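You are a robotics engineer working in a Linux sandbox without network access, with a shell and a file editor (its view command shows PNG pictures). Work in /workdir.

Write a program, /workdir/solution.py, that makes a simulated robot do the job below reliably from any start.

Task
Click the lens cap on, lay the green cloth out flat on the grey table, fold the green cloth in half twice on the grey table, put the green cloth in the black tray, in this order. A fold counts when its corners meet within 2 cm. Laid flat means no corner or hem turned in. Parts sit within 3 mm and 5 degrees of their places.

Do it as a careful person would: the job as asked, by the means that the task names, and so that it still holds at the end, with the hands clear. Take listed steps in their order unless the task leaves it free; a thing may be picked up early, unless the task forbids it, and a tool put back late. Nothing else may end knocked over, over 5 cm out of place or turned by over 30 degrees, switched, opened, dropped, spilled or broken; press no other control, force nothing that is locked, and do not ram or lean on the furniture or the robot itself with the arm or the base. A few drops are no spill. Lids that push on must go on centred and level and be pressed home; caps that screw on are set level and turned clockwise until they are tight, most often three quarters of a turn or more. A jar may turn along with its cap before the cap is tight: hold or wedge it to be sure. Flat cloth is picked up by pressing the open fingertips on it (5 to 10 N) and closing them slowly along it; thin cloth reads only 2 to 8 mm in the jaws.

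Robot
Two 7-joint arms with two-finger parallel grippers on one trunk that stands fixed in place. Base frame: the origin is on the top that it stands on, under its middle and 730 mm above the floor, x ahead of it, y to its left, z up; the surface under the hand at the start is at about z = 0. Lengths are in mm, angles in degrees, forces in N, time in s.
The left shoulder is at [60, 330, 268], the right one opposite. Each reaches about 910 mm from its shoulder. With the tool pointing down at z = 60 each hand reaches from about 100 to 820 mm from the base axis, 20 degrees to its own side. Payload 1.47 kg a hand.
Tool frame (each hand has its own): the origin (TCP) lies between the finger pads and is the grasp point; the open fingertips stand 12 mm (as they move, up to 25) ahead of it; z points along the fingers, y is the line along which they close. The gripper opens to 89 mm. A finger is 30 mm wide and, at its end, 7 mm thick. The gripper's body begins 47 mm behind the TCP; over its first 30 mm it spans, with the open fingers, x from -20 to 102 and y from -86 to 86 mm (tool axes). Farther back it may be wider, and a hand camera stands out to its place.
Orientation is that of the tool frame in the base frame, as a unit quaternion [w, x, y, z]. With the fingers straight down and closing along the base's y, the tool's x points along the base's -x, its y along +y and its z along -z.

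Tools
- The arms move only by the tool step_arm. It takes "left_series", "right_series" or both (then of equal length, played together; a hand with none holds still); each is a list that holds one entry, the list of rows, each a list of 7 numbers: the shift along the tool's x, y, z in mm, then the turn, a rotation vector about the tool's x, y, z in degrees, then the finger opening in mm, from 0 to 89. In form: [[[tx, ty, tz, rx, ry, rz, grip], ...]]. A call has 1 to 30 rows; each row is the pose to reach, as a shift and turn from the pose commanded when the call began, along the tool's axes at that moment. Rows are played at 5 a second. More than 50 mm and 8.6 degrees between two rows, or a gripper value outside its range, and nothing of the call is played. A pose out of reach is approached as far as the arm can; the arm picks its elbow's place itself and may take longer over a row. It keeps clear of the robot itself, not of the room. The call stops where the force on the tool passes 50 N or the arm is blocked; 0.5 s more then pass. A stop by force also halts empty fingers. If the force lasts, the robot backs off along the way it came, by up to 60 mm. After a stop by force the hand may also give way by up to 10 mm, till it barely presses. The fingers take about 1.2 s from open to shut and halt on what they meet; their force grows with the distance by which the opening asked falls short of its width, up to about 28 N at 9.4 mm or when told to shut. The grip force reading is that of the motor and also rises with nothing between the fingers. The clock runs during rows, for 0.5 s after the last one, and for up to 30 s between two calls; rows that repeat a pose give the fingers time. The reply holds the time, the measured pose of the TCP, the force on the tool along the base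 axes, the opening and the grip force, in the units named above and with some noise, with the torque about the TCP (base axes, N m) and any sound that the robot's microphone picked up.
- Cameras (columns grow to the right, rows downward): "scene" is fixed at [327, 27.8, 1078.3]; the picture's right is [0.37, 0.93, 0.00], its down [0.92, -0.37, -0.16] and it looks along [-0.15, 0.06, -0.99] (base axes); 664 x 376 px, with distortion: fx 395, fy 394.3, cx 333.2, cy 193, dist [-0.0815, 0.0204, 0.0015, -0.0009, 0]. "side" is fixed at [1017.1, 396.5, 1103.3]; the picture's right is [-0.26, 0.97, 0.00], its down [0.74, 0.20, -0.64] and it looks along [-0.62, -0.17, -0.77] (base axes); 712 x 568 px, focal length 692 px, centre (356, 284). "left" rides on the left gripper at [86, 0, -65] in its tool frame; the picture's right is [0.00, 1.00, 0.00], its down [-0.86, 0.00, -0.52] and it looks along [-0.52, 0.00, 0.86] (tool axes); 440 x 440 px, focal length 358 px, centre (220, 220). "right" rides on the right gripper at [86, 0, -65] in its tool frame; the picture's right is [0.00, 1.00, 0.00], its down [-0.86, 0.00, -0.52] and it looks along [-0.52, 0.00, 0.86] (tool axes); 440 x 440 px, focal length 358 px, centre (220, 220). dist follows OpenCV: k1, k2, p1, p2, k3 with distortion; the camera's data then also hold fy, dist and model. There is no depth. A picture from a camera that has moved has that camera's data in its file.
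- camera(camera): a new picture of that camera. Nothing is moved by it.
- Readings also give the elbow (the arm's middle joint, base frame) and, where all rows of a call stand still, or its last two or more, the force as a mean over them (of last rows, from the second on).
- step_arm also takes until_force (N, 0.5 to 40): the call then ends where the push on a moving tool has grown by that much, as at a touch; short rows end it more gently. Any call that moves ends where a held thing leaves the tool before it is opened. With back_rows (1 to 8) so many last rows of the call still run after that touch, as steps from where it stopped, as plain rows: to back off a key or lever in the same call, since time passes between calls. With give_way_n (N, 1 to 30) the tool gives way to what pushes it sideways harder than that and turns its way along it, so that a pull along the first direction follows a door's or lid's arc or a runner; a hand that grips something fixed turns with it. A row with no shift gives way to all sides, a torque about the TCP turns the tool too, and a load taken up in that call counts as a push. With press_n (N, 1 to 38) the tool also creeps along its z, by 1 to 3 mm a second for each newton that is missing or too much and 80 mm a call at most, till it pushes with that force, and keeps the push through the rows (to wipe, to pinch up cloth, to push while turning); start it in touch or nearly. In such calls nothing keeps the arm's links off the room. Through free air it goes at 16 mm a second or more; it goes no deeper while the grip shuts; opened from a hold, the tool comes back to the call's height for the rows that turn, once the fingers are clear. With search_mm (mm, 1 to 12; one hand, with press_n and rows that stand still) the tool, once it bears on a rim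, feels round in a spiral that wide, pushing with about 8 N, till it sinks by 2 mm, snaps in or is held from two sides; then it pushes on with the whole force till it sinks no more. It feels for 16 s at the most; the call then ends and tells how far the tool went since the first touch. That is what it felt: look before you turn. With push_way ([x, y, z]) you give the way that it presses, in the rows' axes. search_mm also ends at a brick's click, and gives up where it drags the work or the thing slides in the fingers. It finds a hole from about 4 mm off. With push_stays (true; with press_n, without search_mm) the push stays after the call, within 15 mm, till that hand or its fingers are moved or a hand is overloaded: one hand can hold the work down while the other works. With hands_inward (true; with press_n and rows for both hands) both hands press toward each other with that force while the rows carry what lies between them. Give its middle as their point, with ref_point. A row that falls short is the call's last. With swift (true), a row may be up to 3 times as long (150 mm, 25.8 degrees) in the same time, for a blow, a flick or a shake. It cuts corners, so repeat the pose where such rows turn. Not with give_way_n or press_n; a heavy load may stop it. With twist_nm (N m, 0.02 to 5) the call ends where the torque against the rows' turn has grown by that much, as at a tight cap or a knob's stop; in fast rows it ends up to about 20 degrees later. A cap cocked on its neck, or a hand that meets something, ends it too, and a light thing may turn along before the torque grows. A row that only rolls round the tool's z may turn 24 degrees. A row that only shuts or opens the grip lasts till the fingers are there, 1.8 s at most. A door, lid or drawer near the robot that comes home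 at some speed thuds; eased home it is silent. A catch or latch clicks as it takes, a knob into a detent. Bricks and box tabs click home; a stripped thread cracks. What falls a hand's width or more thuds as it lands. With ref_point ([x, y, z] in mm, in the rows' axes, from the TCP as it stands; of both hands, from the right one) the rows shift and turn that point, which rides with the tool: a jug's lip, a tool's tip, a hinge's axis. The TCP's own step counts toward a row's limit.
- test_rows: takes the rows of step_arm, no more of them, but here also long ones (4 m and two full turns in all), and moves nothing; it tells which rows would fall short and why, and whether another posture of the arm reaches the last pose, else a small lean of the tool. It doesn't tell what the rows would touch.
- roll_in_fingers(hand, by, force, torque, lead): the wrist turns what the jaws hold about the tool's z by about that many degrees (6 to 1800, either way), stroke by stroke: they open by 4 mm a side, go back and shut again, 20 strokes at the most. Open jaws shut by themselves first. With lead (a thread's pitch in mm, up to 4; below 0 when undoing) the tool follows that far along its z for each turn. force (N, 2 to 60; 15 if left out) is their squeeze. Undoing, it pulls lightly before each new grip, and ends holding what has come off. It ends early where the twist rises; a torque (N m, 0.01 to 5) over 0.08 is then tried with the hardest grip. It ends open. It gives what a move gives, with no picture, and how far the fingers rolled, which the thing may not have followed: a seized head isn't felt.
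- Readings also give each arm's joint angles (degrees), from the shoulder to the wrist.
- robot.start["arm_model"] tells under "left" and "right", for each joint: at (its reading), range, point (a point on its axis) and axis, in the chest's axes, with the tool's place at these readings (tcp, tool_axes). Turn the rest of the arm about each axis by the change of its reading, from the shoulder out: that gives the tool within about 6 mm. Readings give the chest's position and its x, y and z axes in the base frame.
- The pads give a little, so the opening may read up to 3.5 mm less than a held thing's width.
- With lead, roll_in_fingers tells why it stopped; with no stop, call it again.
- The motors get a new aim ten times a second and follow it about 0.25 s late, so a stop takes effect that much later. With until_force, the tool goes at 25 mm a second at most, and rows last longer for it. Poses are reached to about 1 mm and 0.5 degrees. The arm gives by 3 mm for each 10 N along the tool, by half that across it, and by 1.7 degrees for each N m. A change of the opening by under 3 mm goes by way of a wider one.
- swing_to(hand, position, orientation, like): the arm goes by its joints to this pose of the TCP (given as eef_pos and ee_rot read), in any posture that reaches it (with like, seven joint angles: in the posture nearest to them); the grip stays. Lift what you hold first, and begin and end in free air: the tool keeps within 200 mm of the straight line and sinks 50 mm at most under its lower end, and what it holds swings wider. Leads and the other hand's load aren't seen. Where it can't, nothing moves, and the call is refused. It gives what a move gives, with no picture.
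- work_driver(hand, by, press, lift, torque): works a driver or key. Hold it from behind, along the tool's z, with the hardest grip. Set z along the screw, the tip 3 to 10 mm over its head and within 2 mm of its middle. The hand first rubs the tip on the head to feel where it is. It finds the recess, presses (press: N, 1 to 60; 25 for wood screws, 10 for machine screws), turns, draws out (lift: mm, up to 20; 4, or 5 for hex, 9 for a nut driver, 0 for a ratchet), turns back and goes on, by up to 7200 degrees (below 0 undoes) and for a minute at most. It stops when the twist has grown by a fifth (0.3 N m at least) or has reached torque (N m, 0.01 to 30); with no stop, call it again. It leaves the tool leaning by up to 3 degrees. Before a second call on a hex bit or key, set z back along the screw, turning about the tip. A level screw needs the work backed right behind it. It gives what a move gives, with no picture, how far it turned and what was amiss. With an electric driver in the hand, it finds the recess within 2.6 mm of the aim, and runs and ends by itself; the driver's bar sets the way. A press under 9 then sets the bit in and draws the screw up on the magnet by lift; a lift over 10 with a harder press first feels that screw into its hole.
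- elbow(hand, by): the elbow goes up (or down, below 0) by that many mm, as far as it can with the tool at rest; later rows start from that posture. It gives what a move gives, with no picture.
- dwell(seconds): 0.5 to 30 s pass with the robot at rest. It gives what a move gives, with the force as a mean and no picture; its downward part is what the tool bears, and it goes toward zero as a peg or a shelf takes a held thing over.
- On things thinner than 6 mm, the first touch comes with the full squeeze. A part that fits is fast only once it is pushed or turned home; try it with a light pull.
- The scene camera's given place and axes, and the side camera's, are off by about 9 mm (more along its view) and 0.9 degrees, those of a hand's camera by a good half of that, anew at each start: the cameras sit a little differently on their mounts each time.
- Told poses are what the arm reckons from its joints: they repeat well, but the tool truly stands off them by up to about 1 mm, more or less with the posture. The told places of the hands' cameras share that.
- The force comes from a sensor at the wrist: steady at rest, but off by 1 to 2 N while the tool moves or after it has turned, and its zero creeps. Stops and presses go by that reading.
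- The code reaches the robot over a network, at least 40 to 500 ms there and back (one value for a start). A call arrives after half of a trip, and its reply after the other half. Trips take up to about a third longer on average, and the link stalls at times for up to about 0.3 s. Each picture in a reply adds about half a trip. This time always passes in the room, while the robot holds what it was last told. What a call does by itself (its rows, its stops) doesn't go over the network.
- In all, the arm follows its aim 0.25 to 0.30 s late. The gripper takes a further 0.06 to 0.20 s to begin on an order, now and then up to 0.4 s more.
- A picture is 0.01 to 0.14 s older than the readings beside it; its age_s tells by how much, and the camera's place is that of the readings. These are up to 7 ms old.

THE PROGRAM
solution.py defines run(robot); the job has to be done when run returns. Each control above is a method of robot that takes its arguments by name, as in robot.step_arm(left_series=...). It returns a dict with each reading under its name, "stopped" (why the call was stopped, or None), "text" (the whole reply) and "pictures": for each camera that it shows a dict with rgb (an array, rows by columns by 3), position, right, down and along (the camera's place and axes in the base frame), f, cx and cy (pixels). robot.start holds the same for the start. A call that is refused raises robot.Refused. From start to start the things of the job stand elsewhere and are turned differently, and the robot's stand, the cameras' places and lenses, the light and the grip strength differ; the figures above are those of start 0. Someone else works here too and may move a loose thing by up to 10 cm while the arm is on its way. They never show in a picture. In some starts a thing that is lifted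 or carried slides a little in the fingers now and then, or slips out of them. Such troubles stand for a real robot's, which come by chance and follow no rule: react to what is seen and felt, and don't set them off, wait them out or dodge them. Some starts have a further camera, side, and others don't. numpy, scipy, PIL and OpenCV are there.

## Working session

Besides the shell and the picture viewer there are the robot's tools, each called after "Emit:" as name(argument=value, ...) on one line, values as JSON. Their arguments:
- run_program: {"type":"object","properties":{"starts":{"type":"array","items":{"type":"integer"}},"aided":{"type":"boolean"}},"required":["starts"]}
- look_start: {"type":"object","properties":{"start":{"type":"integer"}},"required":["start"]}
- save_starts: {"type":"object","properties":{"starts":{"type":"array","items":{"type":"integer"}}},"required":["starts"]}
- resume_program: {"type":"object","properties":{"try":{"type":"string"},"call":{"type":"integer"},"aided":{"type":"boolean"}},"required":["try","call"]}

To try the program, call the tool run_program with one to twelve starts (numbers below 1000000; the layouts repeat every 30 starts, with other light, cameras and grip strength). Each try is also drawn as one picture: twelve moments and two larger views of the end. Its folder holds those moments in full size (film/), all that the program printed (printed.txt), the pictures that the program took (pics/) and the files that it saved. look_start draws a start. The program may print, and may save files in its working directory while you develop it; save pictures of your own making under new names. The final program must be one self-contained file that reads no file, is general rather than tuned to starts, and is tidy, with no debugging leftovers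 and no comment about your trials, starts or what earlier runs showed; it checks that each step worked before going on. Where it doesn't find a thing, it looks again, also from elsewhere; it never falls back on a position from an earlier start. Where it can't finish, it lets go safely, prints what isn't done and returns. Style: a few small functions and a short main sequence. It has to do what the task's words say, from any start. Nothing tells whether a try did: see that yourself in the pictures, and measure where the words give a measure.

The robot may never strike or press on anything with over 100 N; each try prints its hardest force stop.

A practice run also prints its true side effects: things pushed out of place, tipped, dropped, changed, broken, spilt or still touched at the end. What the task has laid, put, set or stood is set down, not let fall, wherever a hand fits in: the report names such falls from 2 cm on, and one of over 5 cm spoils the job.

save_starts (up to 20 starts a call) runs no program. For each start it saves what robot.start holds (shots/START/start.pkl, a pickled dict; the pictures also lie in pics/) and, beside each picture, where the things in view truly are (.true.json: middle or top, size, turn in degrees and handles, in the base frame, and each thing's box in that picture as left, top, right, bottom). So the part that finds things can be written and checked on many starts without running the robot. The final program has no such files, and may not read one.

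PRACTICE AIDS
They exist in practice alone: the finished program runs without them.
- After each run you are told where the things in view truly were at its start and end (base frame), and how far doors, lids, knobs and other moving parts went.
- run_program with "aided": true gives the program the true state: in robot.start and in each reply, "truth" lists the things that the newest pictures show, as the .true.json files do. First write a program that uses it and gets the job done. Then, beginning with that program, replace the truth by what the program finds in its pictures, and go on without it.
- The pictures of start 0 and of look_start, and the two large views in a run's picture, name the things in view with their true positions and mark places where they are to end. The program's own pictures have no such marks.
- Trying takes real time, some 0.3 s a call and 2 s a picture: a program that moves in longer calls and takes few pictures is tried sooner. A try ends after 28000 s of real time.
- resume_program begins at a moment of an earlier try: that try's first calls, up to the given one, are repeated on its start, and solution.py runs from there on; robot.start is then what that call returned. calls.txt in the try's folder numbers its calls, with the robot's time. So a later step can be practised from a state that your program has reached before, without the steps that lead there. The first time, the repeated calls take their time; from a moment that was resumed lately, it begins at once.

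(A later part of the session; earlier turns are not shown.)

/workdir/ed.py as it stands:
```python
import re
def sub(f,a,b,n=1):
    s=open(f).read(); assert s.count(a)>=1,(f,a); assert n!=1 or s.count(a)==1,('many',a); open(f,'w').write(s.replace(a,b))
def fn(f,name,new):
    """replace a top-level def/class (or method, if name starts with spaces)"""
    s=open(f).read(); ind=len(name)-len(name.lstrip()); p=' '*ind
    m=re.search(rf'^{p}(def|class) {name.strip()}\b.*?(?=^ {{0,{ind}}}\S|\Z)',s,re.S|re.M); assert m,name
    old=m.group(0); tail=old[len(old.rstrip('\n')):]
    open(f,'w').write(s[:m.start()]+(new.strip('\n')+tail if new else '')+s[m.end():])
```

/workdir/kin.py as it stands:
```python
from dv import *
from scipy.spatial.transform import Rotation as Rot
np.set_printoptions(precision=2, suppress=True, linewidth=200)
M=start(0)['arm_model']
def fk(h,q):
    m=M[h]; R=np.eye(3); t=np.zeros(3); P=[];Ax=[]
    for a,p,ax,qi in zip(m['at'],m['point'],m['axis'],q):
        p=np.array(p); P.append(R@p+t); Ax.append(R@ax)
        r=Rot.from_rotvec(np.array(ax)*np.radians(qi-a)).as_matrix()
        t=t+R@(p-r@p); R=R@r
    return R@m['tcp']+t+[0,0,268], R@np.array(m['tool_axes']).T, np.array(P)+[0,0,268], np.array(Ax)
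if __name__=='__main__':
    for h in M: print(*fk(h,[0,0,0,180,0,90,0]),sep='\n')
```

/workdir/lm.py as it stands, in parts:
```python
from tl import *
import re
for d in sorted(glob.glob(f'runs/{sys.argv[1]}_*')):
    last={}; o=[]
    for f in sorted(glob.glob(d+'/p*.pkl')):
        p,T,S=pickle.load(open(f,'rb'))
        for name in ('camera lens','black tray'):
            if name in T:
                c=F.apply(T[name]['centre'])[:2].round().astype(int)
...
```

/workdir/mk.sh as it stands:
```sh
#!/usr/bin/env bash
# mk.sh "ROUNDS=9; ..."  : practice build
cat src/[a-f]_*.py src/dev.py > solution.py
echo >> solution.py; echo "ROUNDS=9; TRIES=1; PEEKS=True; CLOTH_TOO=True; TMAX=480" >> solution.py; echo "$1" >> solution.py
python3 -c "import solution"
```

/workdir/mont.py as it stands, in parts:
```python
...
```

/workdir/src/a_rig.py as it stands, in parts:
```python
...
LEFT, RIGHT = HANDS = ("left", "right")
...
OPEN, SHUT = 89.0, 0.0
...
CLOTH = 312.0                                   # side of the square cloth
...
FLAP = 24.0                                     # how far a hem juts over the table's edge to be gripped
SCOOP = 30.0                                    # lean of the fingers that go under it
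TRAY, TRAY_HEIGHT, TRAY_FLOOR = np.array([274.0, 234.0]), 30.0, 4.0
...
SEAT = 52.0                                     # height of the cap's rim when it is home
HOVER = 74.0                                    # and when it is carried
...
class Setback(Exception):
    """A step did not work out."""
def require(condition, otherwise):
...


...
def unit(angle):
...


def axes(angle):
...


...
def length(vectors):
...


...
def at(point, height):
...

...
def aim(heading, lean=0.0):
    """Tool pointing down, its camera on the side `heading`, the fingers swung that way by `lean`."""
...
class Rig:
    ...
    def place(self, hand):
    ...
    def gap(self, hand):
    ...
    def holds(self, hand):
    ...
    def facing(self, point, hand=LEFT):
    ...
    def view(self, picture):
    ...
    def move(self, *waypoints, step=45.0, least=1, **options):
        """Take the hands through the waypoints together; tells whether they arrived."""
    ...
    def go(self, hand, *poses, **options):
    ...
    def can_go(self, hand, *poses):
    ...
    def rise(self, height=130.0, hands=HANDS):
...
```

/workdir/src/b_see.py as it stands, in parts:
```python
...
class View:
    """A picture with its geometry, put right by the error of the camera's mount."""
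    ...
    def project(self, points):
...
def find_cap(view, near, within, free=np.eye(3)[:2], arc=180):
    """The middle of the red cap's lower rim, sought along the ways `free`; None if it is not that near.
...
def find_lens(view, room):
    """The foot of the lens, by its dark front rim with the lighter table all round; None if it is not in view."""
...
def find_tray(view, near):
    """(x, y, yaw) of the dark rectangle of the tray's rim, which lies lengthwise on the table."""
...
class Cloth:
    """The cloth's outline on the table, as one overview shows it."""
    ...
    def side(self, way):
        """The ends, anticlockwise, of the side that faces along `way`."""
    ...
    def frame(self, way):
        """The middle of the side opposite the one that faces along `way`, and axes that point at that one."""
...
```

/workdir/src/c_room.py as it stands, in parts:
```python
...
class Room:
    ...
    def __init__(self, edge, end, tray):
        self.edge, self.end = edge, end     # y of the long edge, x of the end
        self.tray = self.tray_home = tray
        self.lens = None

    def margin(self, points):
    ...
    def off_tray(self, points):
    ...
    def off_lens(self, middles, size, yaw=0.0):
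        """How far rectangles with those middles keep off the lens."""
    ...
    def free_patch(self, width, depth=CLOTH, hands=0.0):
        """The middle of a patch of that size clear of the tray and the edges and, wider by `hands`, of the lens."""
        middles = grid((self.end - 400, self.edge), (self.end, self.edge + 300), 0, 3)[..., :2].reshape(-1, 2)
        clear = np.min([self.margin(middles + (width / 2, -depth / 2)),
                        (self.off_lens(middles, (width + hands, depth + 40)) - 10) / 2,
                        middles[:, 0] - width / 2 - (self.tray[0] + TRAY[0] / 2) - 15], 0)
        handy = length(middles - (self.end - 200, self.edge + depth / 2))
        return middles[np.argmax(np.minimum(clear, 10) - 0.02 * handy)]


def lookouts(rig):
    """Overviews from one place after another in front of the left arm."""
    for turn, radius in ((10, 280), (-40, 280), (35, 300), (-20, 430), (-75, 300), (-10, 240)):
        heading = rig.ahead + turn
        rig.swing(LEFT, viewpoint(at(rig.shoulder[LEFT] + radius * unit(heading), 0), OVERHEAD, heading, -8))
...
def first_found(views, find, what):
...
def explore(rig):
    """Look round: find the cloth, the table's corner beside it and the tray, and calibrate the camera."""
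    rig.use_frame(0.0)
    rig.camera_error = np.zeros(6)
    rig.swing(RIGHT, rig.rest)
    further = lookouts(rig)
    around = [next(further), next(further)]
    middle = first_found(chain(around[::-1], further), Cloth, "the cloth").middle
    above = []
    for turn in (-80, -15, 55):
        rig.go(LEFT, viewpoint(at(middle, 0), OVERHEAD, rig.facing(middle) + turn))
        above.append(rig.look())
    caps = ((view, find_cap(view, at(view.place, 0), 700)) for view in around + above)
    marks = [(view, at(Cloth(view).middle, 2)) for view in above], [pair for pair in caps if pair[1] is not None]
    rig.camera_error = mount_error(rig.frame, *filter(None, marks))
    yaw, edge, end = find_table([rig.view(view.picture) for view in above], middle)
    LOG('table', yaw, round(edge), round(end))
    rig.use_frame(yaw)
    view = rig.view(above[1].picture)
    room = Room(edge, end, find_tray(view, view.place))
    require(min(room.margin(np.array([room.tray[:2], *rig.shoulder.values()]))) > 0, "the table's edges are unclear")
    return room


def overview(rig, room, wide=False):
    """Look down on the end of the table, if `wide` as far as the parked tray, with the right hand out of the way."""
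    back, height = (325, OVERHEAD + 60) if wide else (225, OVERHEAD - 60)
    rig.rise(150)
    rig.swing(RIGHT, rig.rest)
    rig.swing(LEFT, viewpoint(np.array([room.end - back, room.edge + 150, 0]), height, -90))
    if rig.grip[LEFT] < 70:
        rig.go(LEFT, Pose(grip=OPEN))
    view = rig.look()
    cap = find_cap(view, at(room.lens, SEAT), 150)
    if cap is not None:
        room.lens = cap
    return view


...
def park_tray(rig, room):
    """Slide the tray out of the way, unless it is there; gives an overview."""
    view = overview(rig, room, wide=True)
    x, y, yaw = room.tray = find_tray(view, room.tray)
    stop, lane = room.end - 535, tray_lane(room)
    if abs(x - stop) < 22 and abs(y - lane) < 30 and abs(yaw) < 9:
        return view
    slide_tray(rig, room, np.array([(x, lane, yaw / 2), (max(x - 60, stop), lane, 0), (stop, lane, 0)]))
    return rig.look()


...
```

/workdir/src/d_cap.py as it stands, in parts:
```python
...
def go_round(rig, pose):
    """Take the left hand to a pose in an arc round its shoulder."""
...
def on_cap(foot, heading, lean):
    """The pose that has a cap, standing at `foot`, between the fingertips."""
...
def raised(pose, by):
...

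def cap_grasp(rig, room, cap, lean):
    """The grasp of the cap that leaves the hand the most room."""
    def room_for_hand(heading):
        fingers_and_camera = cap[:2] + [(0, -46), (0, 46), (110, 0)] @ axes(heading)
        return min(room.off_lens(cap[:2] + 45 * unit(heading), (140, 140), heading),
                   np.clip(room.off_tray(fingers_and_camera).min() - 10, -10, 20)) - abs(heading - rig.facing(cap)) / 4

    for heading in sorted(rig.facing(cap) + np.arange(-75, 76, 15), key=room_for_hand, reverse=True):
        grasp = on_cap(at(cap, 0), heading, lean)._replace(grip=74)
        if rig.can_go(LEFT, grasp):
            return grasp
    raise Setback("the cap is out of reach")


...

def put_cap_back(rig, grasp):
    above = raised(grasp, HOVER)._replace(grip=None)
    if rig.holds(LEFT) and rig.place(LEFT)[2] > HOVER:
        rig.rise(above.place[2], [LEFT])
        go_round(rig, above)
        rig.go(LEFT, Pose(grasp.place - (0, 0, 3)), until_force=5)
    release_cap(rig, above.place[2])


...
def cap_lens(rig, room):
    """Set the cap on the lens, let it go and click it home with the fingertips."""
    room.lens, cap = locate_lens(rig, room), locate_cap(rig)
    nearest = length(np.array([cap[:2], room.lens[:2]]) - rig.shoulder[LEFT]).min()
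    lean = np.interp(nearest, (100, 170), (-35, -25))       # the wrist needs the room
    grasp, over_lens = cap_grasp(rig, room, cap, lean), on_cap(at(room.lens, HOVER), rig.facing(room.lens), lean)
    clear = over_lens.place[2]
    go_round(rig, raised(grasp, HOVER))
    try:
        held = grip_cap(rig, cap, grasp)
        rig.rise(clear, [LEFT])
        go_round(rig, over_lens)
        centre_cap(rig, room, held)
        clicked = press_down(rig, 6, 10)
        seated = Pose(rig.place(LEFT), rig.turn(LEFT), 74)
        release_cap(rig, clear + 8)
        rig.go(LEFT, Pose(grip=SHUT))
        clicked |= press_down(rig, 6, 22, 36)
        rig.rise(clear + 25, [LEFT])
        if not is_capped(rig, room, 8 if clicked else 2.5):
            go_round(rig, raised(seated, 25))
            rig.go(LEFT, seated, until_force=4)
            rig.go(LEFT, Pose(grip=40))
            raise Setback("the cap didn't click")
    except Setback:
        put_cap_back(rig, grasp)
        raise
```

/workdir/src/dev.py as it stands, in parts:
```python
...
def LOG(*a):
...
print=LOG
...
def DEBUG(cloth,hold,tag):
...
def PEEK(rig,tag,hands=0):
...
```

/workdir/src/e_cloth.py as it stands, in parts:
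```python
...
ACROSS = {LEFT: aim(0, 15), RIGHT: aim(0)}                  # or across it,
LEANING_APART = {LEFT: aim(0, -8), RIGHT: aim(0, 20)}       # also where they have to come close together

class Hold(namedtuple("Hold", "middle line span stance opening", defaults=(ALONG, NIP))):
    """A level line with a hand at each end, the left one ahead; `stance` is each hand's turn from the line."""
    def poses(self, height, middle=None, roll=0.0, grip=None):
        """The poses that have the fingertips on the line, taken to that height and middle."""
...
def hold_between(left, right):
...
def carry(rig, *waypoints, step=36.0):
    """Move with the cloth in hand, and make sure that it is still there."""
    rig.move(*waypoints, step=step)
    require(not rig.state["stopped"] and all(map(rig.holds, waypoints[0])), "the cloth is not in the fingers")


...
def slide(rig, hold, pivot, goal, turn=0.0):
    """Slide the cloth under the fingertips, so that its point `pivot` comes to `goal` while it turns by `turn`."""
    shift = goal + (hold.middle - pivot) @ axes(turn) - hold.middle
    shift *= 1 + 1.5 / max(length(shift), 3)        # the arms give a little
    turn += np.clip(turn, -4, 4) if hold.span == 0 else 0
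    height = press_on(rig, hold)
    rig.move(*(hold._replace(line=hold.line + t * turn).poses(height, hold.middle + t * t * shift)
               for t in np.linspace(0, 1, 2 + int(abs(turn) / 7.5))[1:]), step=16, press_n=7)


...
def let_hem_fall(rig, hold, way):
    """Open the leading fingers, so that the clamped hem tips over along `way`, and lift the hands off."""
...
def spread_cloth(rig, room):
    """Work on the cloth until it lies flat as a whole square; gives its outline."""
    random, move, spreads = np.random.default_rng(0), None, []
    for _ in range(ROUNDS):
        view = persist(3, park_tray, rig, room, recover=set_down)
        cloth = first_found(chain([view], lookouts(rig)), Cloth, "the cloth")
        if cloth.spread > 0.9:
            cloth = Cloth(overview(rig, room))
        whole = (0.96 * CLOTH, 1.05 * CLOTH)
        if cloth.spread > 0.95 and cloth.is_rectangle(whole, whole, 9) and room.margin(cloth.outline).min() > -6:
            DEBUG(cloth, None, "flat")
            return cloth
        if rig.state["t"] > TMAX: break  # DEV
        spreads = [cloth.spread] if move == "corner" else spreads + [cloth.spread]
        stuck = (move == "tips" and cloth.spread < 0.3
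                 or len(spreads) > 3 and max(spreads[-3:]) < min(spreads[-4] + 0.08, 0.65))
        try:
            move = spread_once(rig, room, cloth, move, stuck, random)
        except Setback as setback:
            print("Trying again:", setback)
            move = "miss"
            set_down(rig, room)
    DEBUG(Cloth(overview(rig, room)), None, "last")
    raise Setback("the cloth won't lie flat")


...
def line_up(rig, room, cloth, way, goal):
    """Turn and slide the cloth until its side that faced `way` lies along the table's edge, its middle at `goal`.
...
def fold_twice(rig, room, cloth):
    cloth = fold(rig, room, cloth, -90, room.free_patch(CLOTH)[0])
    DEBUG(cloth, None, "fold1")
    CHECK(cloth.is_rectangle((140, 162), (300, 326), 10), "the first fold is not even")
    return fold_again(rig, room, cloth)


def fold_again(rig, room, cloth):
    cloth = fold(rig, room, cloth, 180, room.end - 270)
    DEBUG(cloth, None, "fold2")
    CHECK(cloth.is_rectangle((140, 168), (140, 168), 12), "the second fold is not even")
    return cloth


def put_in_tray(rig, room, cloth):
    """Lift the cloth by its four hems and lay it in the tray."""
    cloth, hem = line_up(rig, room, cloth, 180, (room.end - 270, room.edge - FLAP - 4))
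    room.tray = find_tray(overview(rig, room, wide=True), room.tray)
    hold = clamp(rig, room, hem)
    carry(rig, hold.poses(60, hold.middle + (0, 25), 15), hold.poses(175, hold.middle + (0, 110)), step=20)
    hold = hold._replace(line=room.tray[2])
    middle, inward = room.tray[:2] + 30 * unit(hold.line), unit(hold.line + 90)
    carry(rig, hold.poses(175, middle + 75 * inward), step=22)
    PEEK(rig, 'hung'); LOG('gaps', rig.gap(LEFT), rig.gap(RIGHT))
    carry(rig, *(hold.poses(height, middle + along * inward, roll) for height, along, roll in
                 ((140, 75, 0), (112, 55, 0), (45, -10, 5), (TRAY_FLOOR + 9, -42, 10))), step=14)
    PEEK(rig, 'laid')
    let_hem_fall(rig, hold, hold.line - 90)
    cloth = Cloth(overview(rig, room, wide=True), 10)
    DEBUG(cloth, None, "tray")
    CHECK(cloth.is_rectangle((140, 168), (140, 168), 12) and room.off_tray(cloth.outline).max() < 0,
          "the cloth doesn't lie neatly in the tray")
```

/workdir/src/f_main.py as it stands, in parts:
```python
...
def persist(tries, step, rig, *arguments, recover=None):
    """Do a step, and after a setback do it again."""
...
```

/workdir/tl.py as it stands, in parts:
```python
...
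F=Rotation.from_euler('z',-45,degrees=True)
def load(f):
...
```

View /workdir/v/a.png

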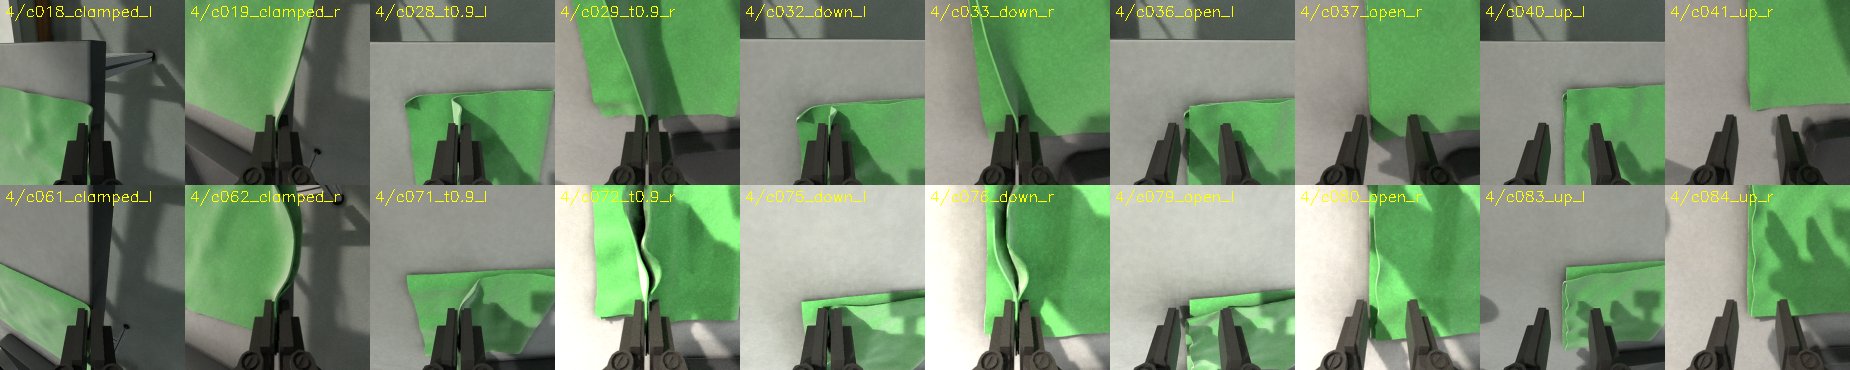

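```bash
cd /workdir && python3 lm.py 031; cat > t13.py <<'E'
from kin import *
from tl import F,bearing,length
q=np.array([27,63,1,52,-2,96,75.])
p,R,P,Ax=fk('left',q); w=F.apply(P[4]); s=F.apply(P[0]); print(F.apply(p),w,s)
for q4 in (52,45,40,35,30,23):
    q[3]=q4; print(q4,length(fk('left',q)[2][4]-P[0]))
for dx in (0,15,30,55,70): print(dx,length(w+(dx,0,0)-s))
E
python3 t13.py; grep -B12 -A6 "right hand out of reach" runs/031_start50/log.txt | cut -c1-230;  for s in 42 43 44 45 46 47 49 50 51 52 53; do echo $s $(grep -A4 -E "^CLOTH .* (fold1|fold2|tray)" runs/031_start$s/log.txt | grep -E "rect|CLOTH" | sed -E 's/CLOTH.* (fold1|fold2|tray).*\) /\1/' ); done
```

```text
031_start42 lens@003[267, -8] tray@003[486, -169] tray@057[122, -233] lens@206[266, 8] tray@252[489, -170] minq4 (43, '167')
031_start43 lens@003[304, 37] tray@003[395, -161] tray@071[121, -230] lens@225[303, 59] tray@263[395, -158] minq4 (44, '156')
031_start44 lens@003[431, 211] tray@003[453, -156] tray@073[123, -233] tray@206[454, -154] minq4 (53, '98')
031_start45 lens@003[172, 103] tray@003[371, -114] tray@059[121, -233] tray@383[368, -111] minq4 (52, '305')
031_start46 lens@003[266, 76] tray@003[347, -169] tray@055[121, -234] tray@084[279, -134] tray@092[119, -233] tray@224[350, -169] minq4 (51, '117')
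031_start47 lens@003[445, 127] tray@003[393, -168] tray@055[122, -233] tray@216[394, -166] minq4 (53, '125')
031_start48 lens@003[410, 83] tray@003[433, -129] minq4 (75, '6')
031_start49 lens@003[338, 66] tray@003[397, -170] tray@057[122, -231] tray@226[395, -168] minq4 (53, '127')
031_start50 lens@003[235, 47] tray@003[453, -139] tray@055[122, -233] tray@113[103, -240] tray@282[454, -137] minq4 (53, '198')
031_start51 lens@003[436, 66] tray@003[429, -134] tray@055[122, -235] tray@285[427, -132] minq4 (52, '155')
031_start52 lens@003[278, -26] tray@003[479, -163] tray@057[122, -230] lens@145[276, -15] lens@151[264, 3] tray@190[481, -160] minq4 (46, '112')
031_start53 lens@003[305, 80] tray@003[372, -130] tray@055[124, -234] tray@209[371, -128] minq4 (51, '153')
[ 451.33 -347.36   29.11] [ 465.23 -407.8   279.85] [275.77 190.92 268.  ]
52 628.0929608156863
45 636.8055632232259
40 641.5865802897387
35 645.1549009175216
30 647.5035891086874
23 648.7345338907028
0 628.0929608156862
15 632.7792859688909
30 637.784040311753
55 646.8126294516758
70 652.6296307579629
261 cam left
262 cam right
# gaps 4.9 6.3 F [0. 2. 4.] [-0.  1.  3.]
263 [2040s t=542.6] left [455.4, -214.3, 198.0] F [0.2, 0.2, -0.2] T [0.01, 0.03, -0.01] gap 3.8 27.8 q [16, 0, 2, 122, 8, 63, 59] E [299, 145, 561] 
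263 [2040s t=542.6] right [321.9, -215.2, 197.8] F [0.1, 0.1, -0.3] T [-0.01, 0.01, 0.0] gap 5.2 2.8 q [39, -1, 13, 130, -4, 31, 10] E [-144, -269, 562] 
264 [2066s t=546.0] left [189.5, -161.4, 198.9] F [0.4, 0.1, -0.3] T [0.01, 0.06, -0.03] gap 3.8 27.8 q [31, -22, 22, 142, 19, 58, 89] E [241, 247, 558] 
264 [2066s t=546.0] right [56.0, -167.3, 196.7] F [0.7, -0.1, 0.2] T [0.04, 0.11, 0.01] gap 5.2 3.3 q [59, -62, 17, 172, 10, 51, 17] E [-422, -317, 450] 
265 cam side
PEEK 265 hung ([[43, -169, 198], [44, -168, 187], [48, -167, 190], [61, -165, 210]], 0.08, 210.0) max 29
# gaps 3.8 5.2
266 [2108s t=551.0] left [194.0, -239.8, 79.5] F [0.3, 0.6, -0.2] T [-0.04, 0.04, -0.01] gap 3.8 28.1 q [28, 10, 24, 132, 7, 41, 96] E [283, 90, 548] 
266 [2108s t=551.0] right [60.5, -241.1, 81.1] F [0.4, 0.1, 0.0] T [-0.01, 0.05, 0.01] gap 5.2 3.8 q [93, -93, -80, 181, -92, 76, 48] E [-348, -529, 264] 
266  >> right hand out of reach, approached as far as the arm can: row 12 (row 12: the arm would meet the robot's body; short by 5.0 mm and 0.0 degrees)
267 cam side
PEEK 267 laid ([[47, -243, 83], [48, -240, 71], [52, -240, 75], [64, -240, 94]], 0.18, 94.0) max 28
268 [2124s t=553.7] left [195.2, -263.5, 124.8] F [0.1, 0.6, 0.0] T [-0.08, -0.01, -0.01] gap 30.1 0.0 q [28, 9, 24, 125, 6, 50, 96] E [282, 97, 550] 
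268 [2124s t=553.7] right [62.6, -266.4, 126.2] F [0.4, 0.4, -0.1] T [-0.04, 0.04, -0.01] gap 30.1 0.0 q [91, -98, -65, 178, -76, 81, 42] E [-360, -520, 247] 
269 [2125s t=554.6] left [195.4, -262.8, 149.2] F [0.0, 0.4, -0.2] T [-0.06, 0.0, -0.01] gap 30.1 0.1 q [28, 6, 24, 124, 7, 53, 96] E [279, 109, 554] 
269 [2125s t=554.6] right [61.9, -265.7, 149.7] F [0.3, 0.4, 0.0] T [-0.04, 0.04, -0.01] gap 30.1 0.1 q [95, -99, -58, 175, -69, 84, 43] E [-346, -530, 248] 
42 fold1[6, 16, 311, 311, 313, 313] fold2[8, 9, 9, 10, 15, 17] # rect [151, 157, 157, 160] 4 3 tray[6, 7, 8, 9, 13, 16] # rect [156, 160, 162, 165] 8 6
43 fold1[7, 9, 309, 309, 311, 312] fold2[2, 3, 8, 9, 10, 10] # rect [154, 154, 155, 158] 3 2 tray[5, 9, 10, 15, 17, 19] # rect [150, 159, 159, 161] 5 4
44 fold1[4, 20, 307, 309, 311, 313] fold2[3, 11, 14, 16, 18, 20] # rect [153, 156, 157, 159] 3 4 tray[3, 6, 7, 13, 18, 18] # rect [160, 161, 162, 164] 5 4
45 fold1[12, 14, 302, 305, 311, 314] fold2[6, 8, 11, 12, 14, 17] # rect [155, 156, 158, 159] 5 3 tray[5, 9, 9, 12, 15, 19] # rect [158, 160, 162, 166] 4 4
46 fold1[6, 15, 308, 309, 313, 314] fold2[5, 5, 7, 7, 10, 10] # rect [146, 157, 159, 160] 6 4 tray[3, 5, 8, 19, 20, 20] # rect [160, 160, 163, 165] 6 5
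47 fold1[10, 11, 304, 308, 312, 316] fold2[5, 8, 8, 8, 10, 10] # rect [153, 155, 158, 158] 6 4 tray[7, 7, 8, 8, 13, 16] # rect [149, 164, 164, 165] 8 6
49 fold1[5, 7, 308, 312, 312, 316] fold2[4, 5, 7, 7, 9, 12] # rect [155, 158, 159, 160] 6 5 tray[2, 6, 7, 8, 9, 11] # rect [157, 162, 164, 166] 6 4
50 fold1[11, 14, 304, 305, 307, 308] fold2[8, 13, 15, 16, 19, 22] # rect [151, 156, 158, 161] 6 5 tray[9, 16, 17, 18, 23, 27] # rect [161, 163, 163, 163] 6 5
51 fold1[7, 8, 308, 308, 311, 311] fold2[6, 7, 9, 14, 15, 20] # rect [154, 158, 162, 164] 11 8 tray[8, 12, 16, 20, 31, 34] # rect [159, 162, 163, 172] 20 15
52 fold1[6, 7, 310, 310, 311, 311] fold2[4, 6, 6, 8, 10, 10] # rect [154, 157, 158, 159] 4 3 tray[4, 6, 7, 9, 10, 13] # rect [159, 159, 160, 167] 4 3
53 fold1[9, 11, 308, 309, 310, 311] fold2[6, 8, 10, 13, 14, 19] # rect [155, 155, 158, 160] 6 5 tray[14, 50, 57, 73, 78, 117] # rect [145, 153, 164, 166] 44 33
```

```bash
cd /workdir && for a in "43 217 221" "42 198 202" "52 143 147"; do set -- $a; awk -v a=$2 -v b=$3 '$1>=a && $1<=b && $1+0==$1' runs/031_start$1/log.txt | grep right | cut -c1-200; echo; done; python3 - <<'E'
from tl import *
for f in sorted(glob.glob('runs/033_start4/p07[48]*.pkl')):
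    p,T,S=load(f); v=View(p,F,np.zeros(6)); c=v.project(F.apply(S['right_eef_pos'])).astype(int); print(f,c)
ims=[]
for f in sorted(glob.glob('runs/033_start4/p0[37][1458]_side.pkl')):
    p,T,S=load(f); v=View(p,F,np.zeros(6)); c=v.project(F.apply(S['left_eef_pos'])).astype(int)
    ims.append(cv2.resize(p['rgb'][c[1]-110:c[1]+50,c[0]-110:c[0]+50,::-1],None,fx=3,fy=3,interpolation=cv2.INTER_CUBIC))
cv2.imwrite('v/a.png',np.hstack(ims))
E
```

```text
217 cam right
218 [1901s t=466.0] right [318.4, -51.8, 35.9] F [0.6, -0.8, 0.8] T [0.11, 0.07, 0.04] gap 2.9 27.8 q [74, 27, -4, 120, -39, 22, 58] E [-32, -191, 506] 
220 [1921s t=469.1] right [318.0, -27.9, 80.0] F [0.6, -0.4, -0.6] T [0.06, 0.06, 0.02] gap 29.5 0.1 q [74, 23, 0, 118, -34, 29, 55] E [-50, -197, 518] 
221 [1924s t=471.1] right [317.6, -27.6, 150.2] F [0.4, -0.6, -0.4] T [0.09, 0.06, 0.03] gap 29.5 0.1 q [72, 15, 3, 116, -28, 38, 48] E [-80, -216, 537] 

198 cam right
199 [1303s t=396.6] right [316.8, -61.0, 37.0] F [-2.5, -1.9, 5.0] T [0.19, -0.04, 0.17] gap 2.8 28.8 q [73, 26, -3, 122, -39, 21, 58] E [-34, -197, 509] 
201 [1328s t=399.4] right [316.1, -35.9, 80.2] F [-0.9, -0.8, 0.9] T [0.11, -0.07, 0.06] gap 29.5 0.1 q [73, 22, 0, 119, -34, 29, 55] E [-52, -202, 520] 
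202 [1329s t=400.8] right [316.4, -36.3, 149.9] F [-0.5, -0.5, 0.7] T [0.08, -0.02, 0.03] gap 29.5 0.1 q [71, 14, 3, 117, -28, 37, 48] E [-82, -219, 539] 

143 cam right
144 [863s t=263.7] right [323.6, -54.6, 43.1] F [2.2, -5.7, 11.9] T [0.71, 0.4, 0.15] gap 2.7 21.6 q [74, 26, -4, 120, -36, 21, 55] E [-35, -194, 508] 
146 [880s t=266.1] right [319.1, -29.9, 78.9] F [0.2, -1.2, -1.7] T [0.1, -0.06, 0.08] gap 29.6 0.1 q [75, 23, -1, 118, -33, 29, 53] E [-50, -196, 518] 
147 [882s t=268.0] right [318.8, -29.1, 149.8] F [0.8, -1.3, -1.3] T [0.13, 0.04, 0.08] gap 29.6 0.1 q [74, 15, 2, 116, -28, 38, 47] E [-80, -214, 537] 

runs/033_start4/p074_side.pkl [330 333]
runs/033_start4/p078_side.pkl [334 329]
```

View /workdir/v/a.png

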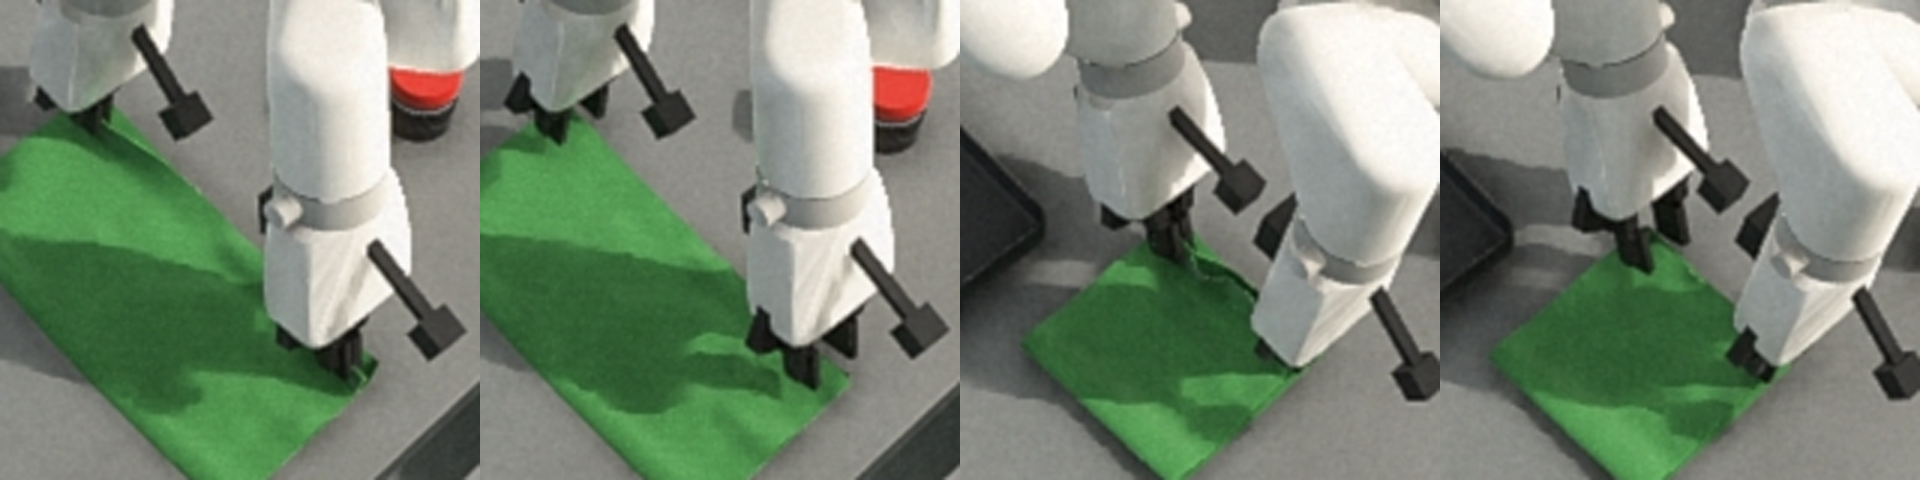

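```bash
cd /workdir && cat > p1.py <<'E'
from ed import *
A,B,C,D,E_,M=[f'src/{n}.py' for n in('a_rig','b_see','c_room','d_cap','e_cloth','f_main')]
sub(A,'SCOOP = 30.0 ','SCOOP = 28.0 ')
sub(C,'''        self.lens = None
''','''        self.lens, self.capped = None, False
''')
sub(C,'''        return middles[np.argmax(np.minimum(clear, 10) - 0.02 * handy)]
''','''        return middles[np.argmax(np.minimum(clear, 10) - 0.02 * handy)]

    def folding_place(self, first, last, width):
        """The first x in that range where hands that take up `width` keep off the lens as they end a fold."""
        middles = np.linspace((first, self.edge + CLOTH - FLAP), (max(first, last), self.edge + CLOTH - FLAP))
        return middles[np.argmax(np.minimum(self.off_lens(middles, (width, 140)), 6)), 0]
''')
sub(C,'''    """Look round: find the cloth, the table's corner beside it and the tray, and calibrate the camera."""''',
'''    """Look round: find the cloth, the table's corner beside it, the tray and the lens; calibrate the camera."""''')
sub(C,'''"the table's edges are unclear")
    return room''','''"the table's edges are unclear")
    views = chain((rig.view(view.picture) for view in around), lookouts(rig))
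    room.lens = first_found(views, lambda view: find_lens(view, room), "the lens")
    return room''')
sub(C,'''    cap = find_cap(view, at(room.lens, SEAT), 150)
    if cap is not None:
        room.lens = cap
''','''    if room.capped and (cap := find_cap(view, at(room.lens, SEAT), 150)) is not None:
        room.lens = cap
''')
sub(C,'''    if abs(x - stop) < 22 and''','''    if -12 < x - stop < 20 and''')
fn(D,'cap_grasp','''
def approach_cap(rig, room, cap, lean):
    """Go over the cap for the grasp that leaves the hand the most room; gives that grasp."""
    def room_for_hand(heading):
        fingers_and_camera = cap[:2] + [(0, -46), (0, 46), (110, 0)] @ axes(heading)
        return min(room.off_lens(cap[:2] + 45 * unit(heading), (140, 140), heading),
                   np.clip(room.off_tray(fingers_and_camera).min() - 10, -10, 20)) - abs(heading - rig.facing(cap)) / 4

    for heading in sorted(rig.facing(cap) + np.arange(-75, 76, 15), key=room_for_hand, reverse=True):
        grasp = on_cap(at(cap, 0), heading, lean)._replace(grip=74)
        if rig.can_go(LEFT, grasp):
            go_round(rig, raised(grasp, HOVER))
            if rig.can_go(LEFT, *(raised(grasp, by) for by in (56, 39, 22, 0))):
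                return grasp
    raise Setback("the cap is out of reach")
''')
sub(D,'''    grasp, over_lens = cap_grasp(rig, room, cap, lean), on_cap(at(room.lens, HOVER), rig.facing(room.lens), lean)
    clear = over_lens.place[2]
    go_round(rig, raised(grasp, HOVER))
''','''    over_lens = on_cap(at(room.lens, HOVER), rig.facing(room.lens), lean)
    clear = over_lens.place[2]
    grasp = approach_cap(rig, room, cap, lean)
''')
sub(D,'''        put_cap_back(rig, grasp)
        raise
''','''        put_cap_back(rig, grasp)
        raise
    room.capped = True
''')
sub(E_,'aim(0, -8), RIGHT: aim(0, 20)}       #','aim(0, -10), RIGHT: aim(0, 18)}      #')
sub(E_,'''    turn += np.clip(turn, -4, 4) if hold.span == 0 else 0
''','''    turn += np.clip(turn / 2, -1.5, 1.5) if hold.span == 0 else 0
''')
sub(E_,'''[1:]), step=16, press_n=7)''','''[1:]), step=16, press_n=14 / len(hold.stance))''')
fn(E_,'clamp','''
def clamp(rig, room, hem, widest=OPEN):
    """Take a side that juts over the table's edge near its ends, with one finger of each hand under all layers.

    Gives the hold. Where the fingers stay more than `widest` apart, they have the hem edgewise and let it go.
    """
    (right, _), (left, _) = hem
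    right, left, stance = (right + 25, left - 25, ACROSS) if left - right > 220 else (right + 25, left - 10, LEANING_APART)
    hold = Hold(np.array([(right + left) / 2, room.edge]), 0, max(left - right, 120), stance)
    flap = room.edge - hem[:, 1].mean()

    def lower_finger_at(inward, height, opening):
        inward, height = (inward, height) + (opening / 2, -12.5 * (opening / OPEN) ** 3) @ axes(SCOOP)
        return hold.poses(height, hold.middle + (0, inward), SCOOP, opening)

    rig.rise()
    rig.move(hold.poses(110, hold.middle, 10, 88), lower_finger_at(-18 - flap, 14, 88))
    require(rig.move(lower_finger_at(9 - flap, -33, 88), step=25), "the fingers don't get under the hem")
    PEEK(rig, 'under')
    rig.move(lower_finger_at(-10, -18, 88), lower_finger_at(-8.5, 0, 72),
             *(lower_finger_at(-7, 7.5, opening) for opening in (54, 36, 18, SHUT)), least=4)
    PEEK(rig, 'clamped', 1)
    LOG('gaps', rig.gap(LEFT), rig.gap(RIGHT), 'F', *(rig.frame.apply(rig.state[h + '_wrist_force']).round() for h in HANDS))
    if not all(rig.holds(hand) and rig.gap(hand) < widest for hand in HANDS):
        rig.move(lower_finger_at(-22, 7, 24), lower_finger_at(-55, 0, 36), lower_finger_at(-65, 30, 36), least=4)
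        raise Setback("the hem is not flat in the fingers")
    return hold
''')
fn(E_,'fold','''
def take_side(rig, room, cloth, way, goal):
    """Line the cloth up and clamp its jutting side; gives the cloth's outline, that side's ends and the hold."""
    for widest in (9.4, 9.4, OPEN, OPEN):
        cloth, hem = line_up(rig, room, cloth, way, goal)
        try:
            return cloth, hem, clamp(rig, room, hem, widest)
        except Setback as setback:
            print("Trying again:", setback)
            cloth, way = Cloth(overview(rig, room), cloth.height), -90
            DEBUG(cloth, None, "fold-edge")
    raise Setback("the hem can't be gripped")


def fold(rig, room, cloth, way, x):
    """Bring the side that faces `way` over the table's edge at `x`, and lay it on the opposite one.

    The hem is lifted until the crease is at the middle, so that it doesn't drag the lower half along.
    """
    cloth, hem, hold = take_side(rig, room, cloth, way, (x, room.edge - FLAP))
    near, far = hold_between(*hem[::-1]), hold_between(*cloth.side(90))
    stroke = far.middle - near.middle - (0, 2 * (room.edge - near.middle[1]))
    LOG('fold', far.middle.round(1), round(far.line, 1), round(near.line, 1), round(far.span), round(near.span), stroke.round(1))
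    arc = (0.1, 40, SCOOP), (0.33, 100, 15), (0.58, 138, 5), (0.75, 100, 0), (0.9, 48, -5), (1, 12, -8)
    carry(rig, *(hold._replace(line=t * (far.line + near.line)).poses(height, hold.middle + t * stroke, roll)
                 for t, height, roll in arc), step=16)
    PEEK(rig, 'down', 1); LOG('gaps', rig.gap(LEFT), rig.gap(RIGHT))
    let_hem_fall(rig, hold, 90)
    return Cloth(overview(rig, room), 2 * cloth.height + 1)
''')
sub(E_,'cloth = fold(rig, room, cloth, -90, room.free_patch(CLOTH)[0])','cloth = fold(rig, room, cloth, -90, room.folding_place(room.free_patch(CLOTH)[0], room.end - 165, 300))')
sub(E_,'cloth = fold(rig, room, cloth, 180, room.end - 270)','cloth = fold(rig, room, cloth, 180, room.folding_place(room.end - 255, room.end - 225, 196))')
sub(E_,'''    cloth, hem = line_up(rig, room, cloth, 180, (room.end - 270, room.edge - FLAP - 4))
    room.tray = find_tray(overview(rig, room, wide=True), room.tray)
    hold = clamp(rig, room, hem)
''','''    persist(3, park_tray, rig, room, recover=set_down)
    *_, hold = take_side(rig, room, cloth, 180, (room.end - 258, room.edge - FLAP + 2))
''')
sub(E_,'room.tray[:2] + 30 * unit(hold.line)','room.tray[:2] + 40 * unit(hold.line)')
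sub(E_,'''    rig.move(*waypoints, step=step)
    require(not rig.state["stopped"] and all''','''    LOG('arrived') if rig.move(*waypoints, step=step) else LOG('NOT ARRIVED')
    require(not rig.state["stopped"] and all''')
E
python3 p1.py && bash mk.sh "ROUNDS=24; TMAX=640; TRIES=1; PEEKS=True"
```

```text
(no output)
```

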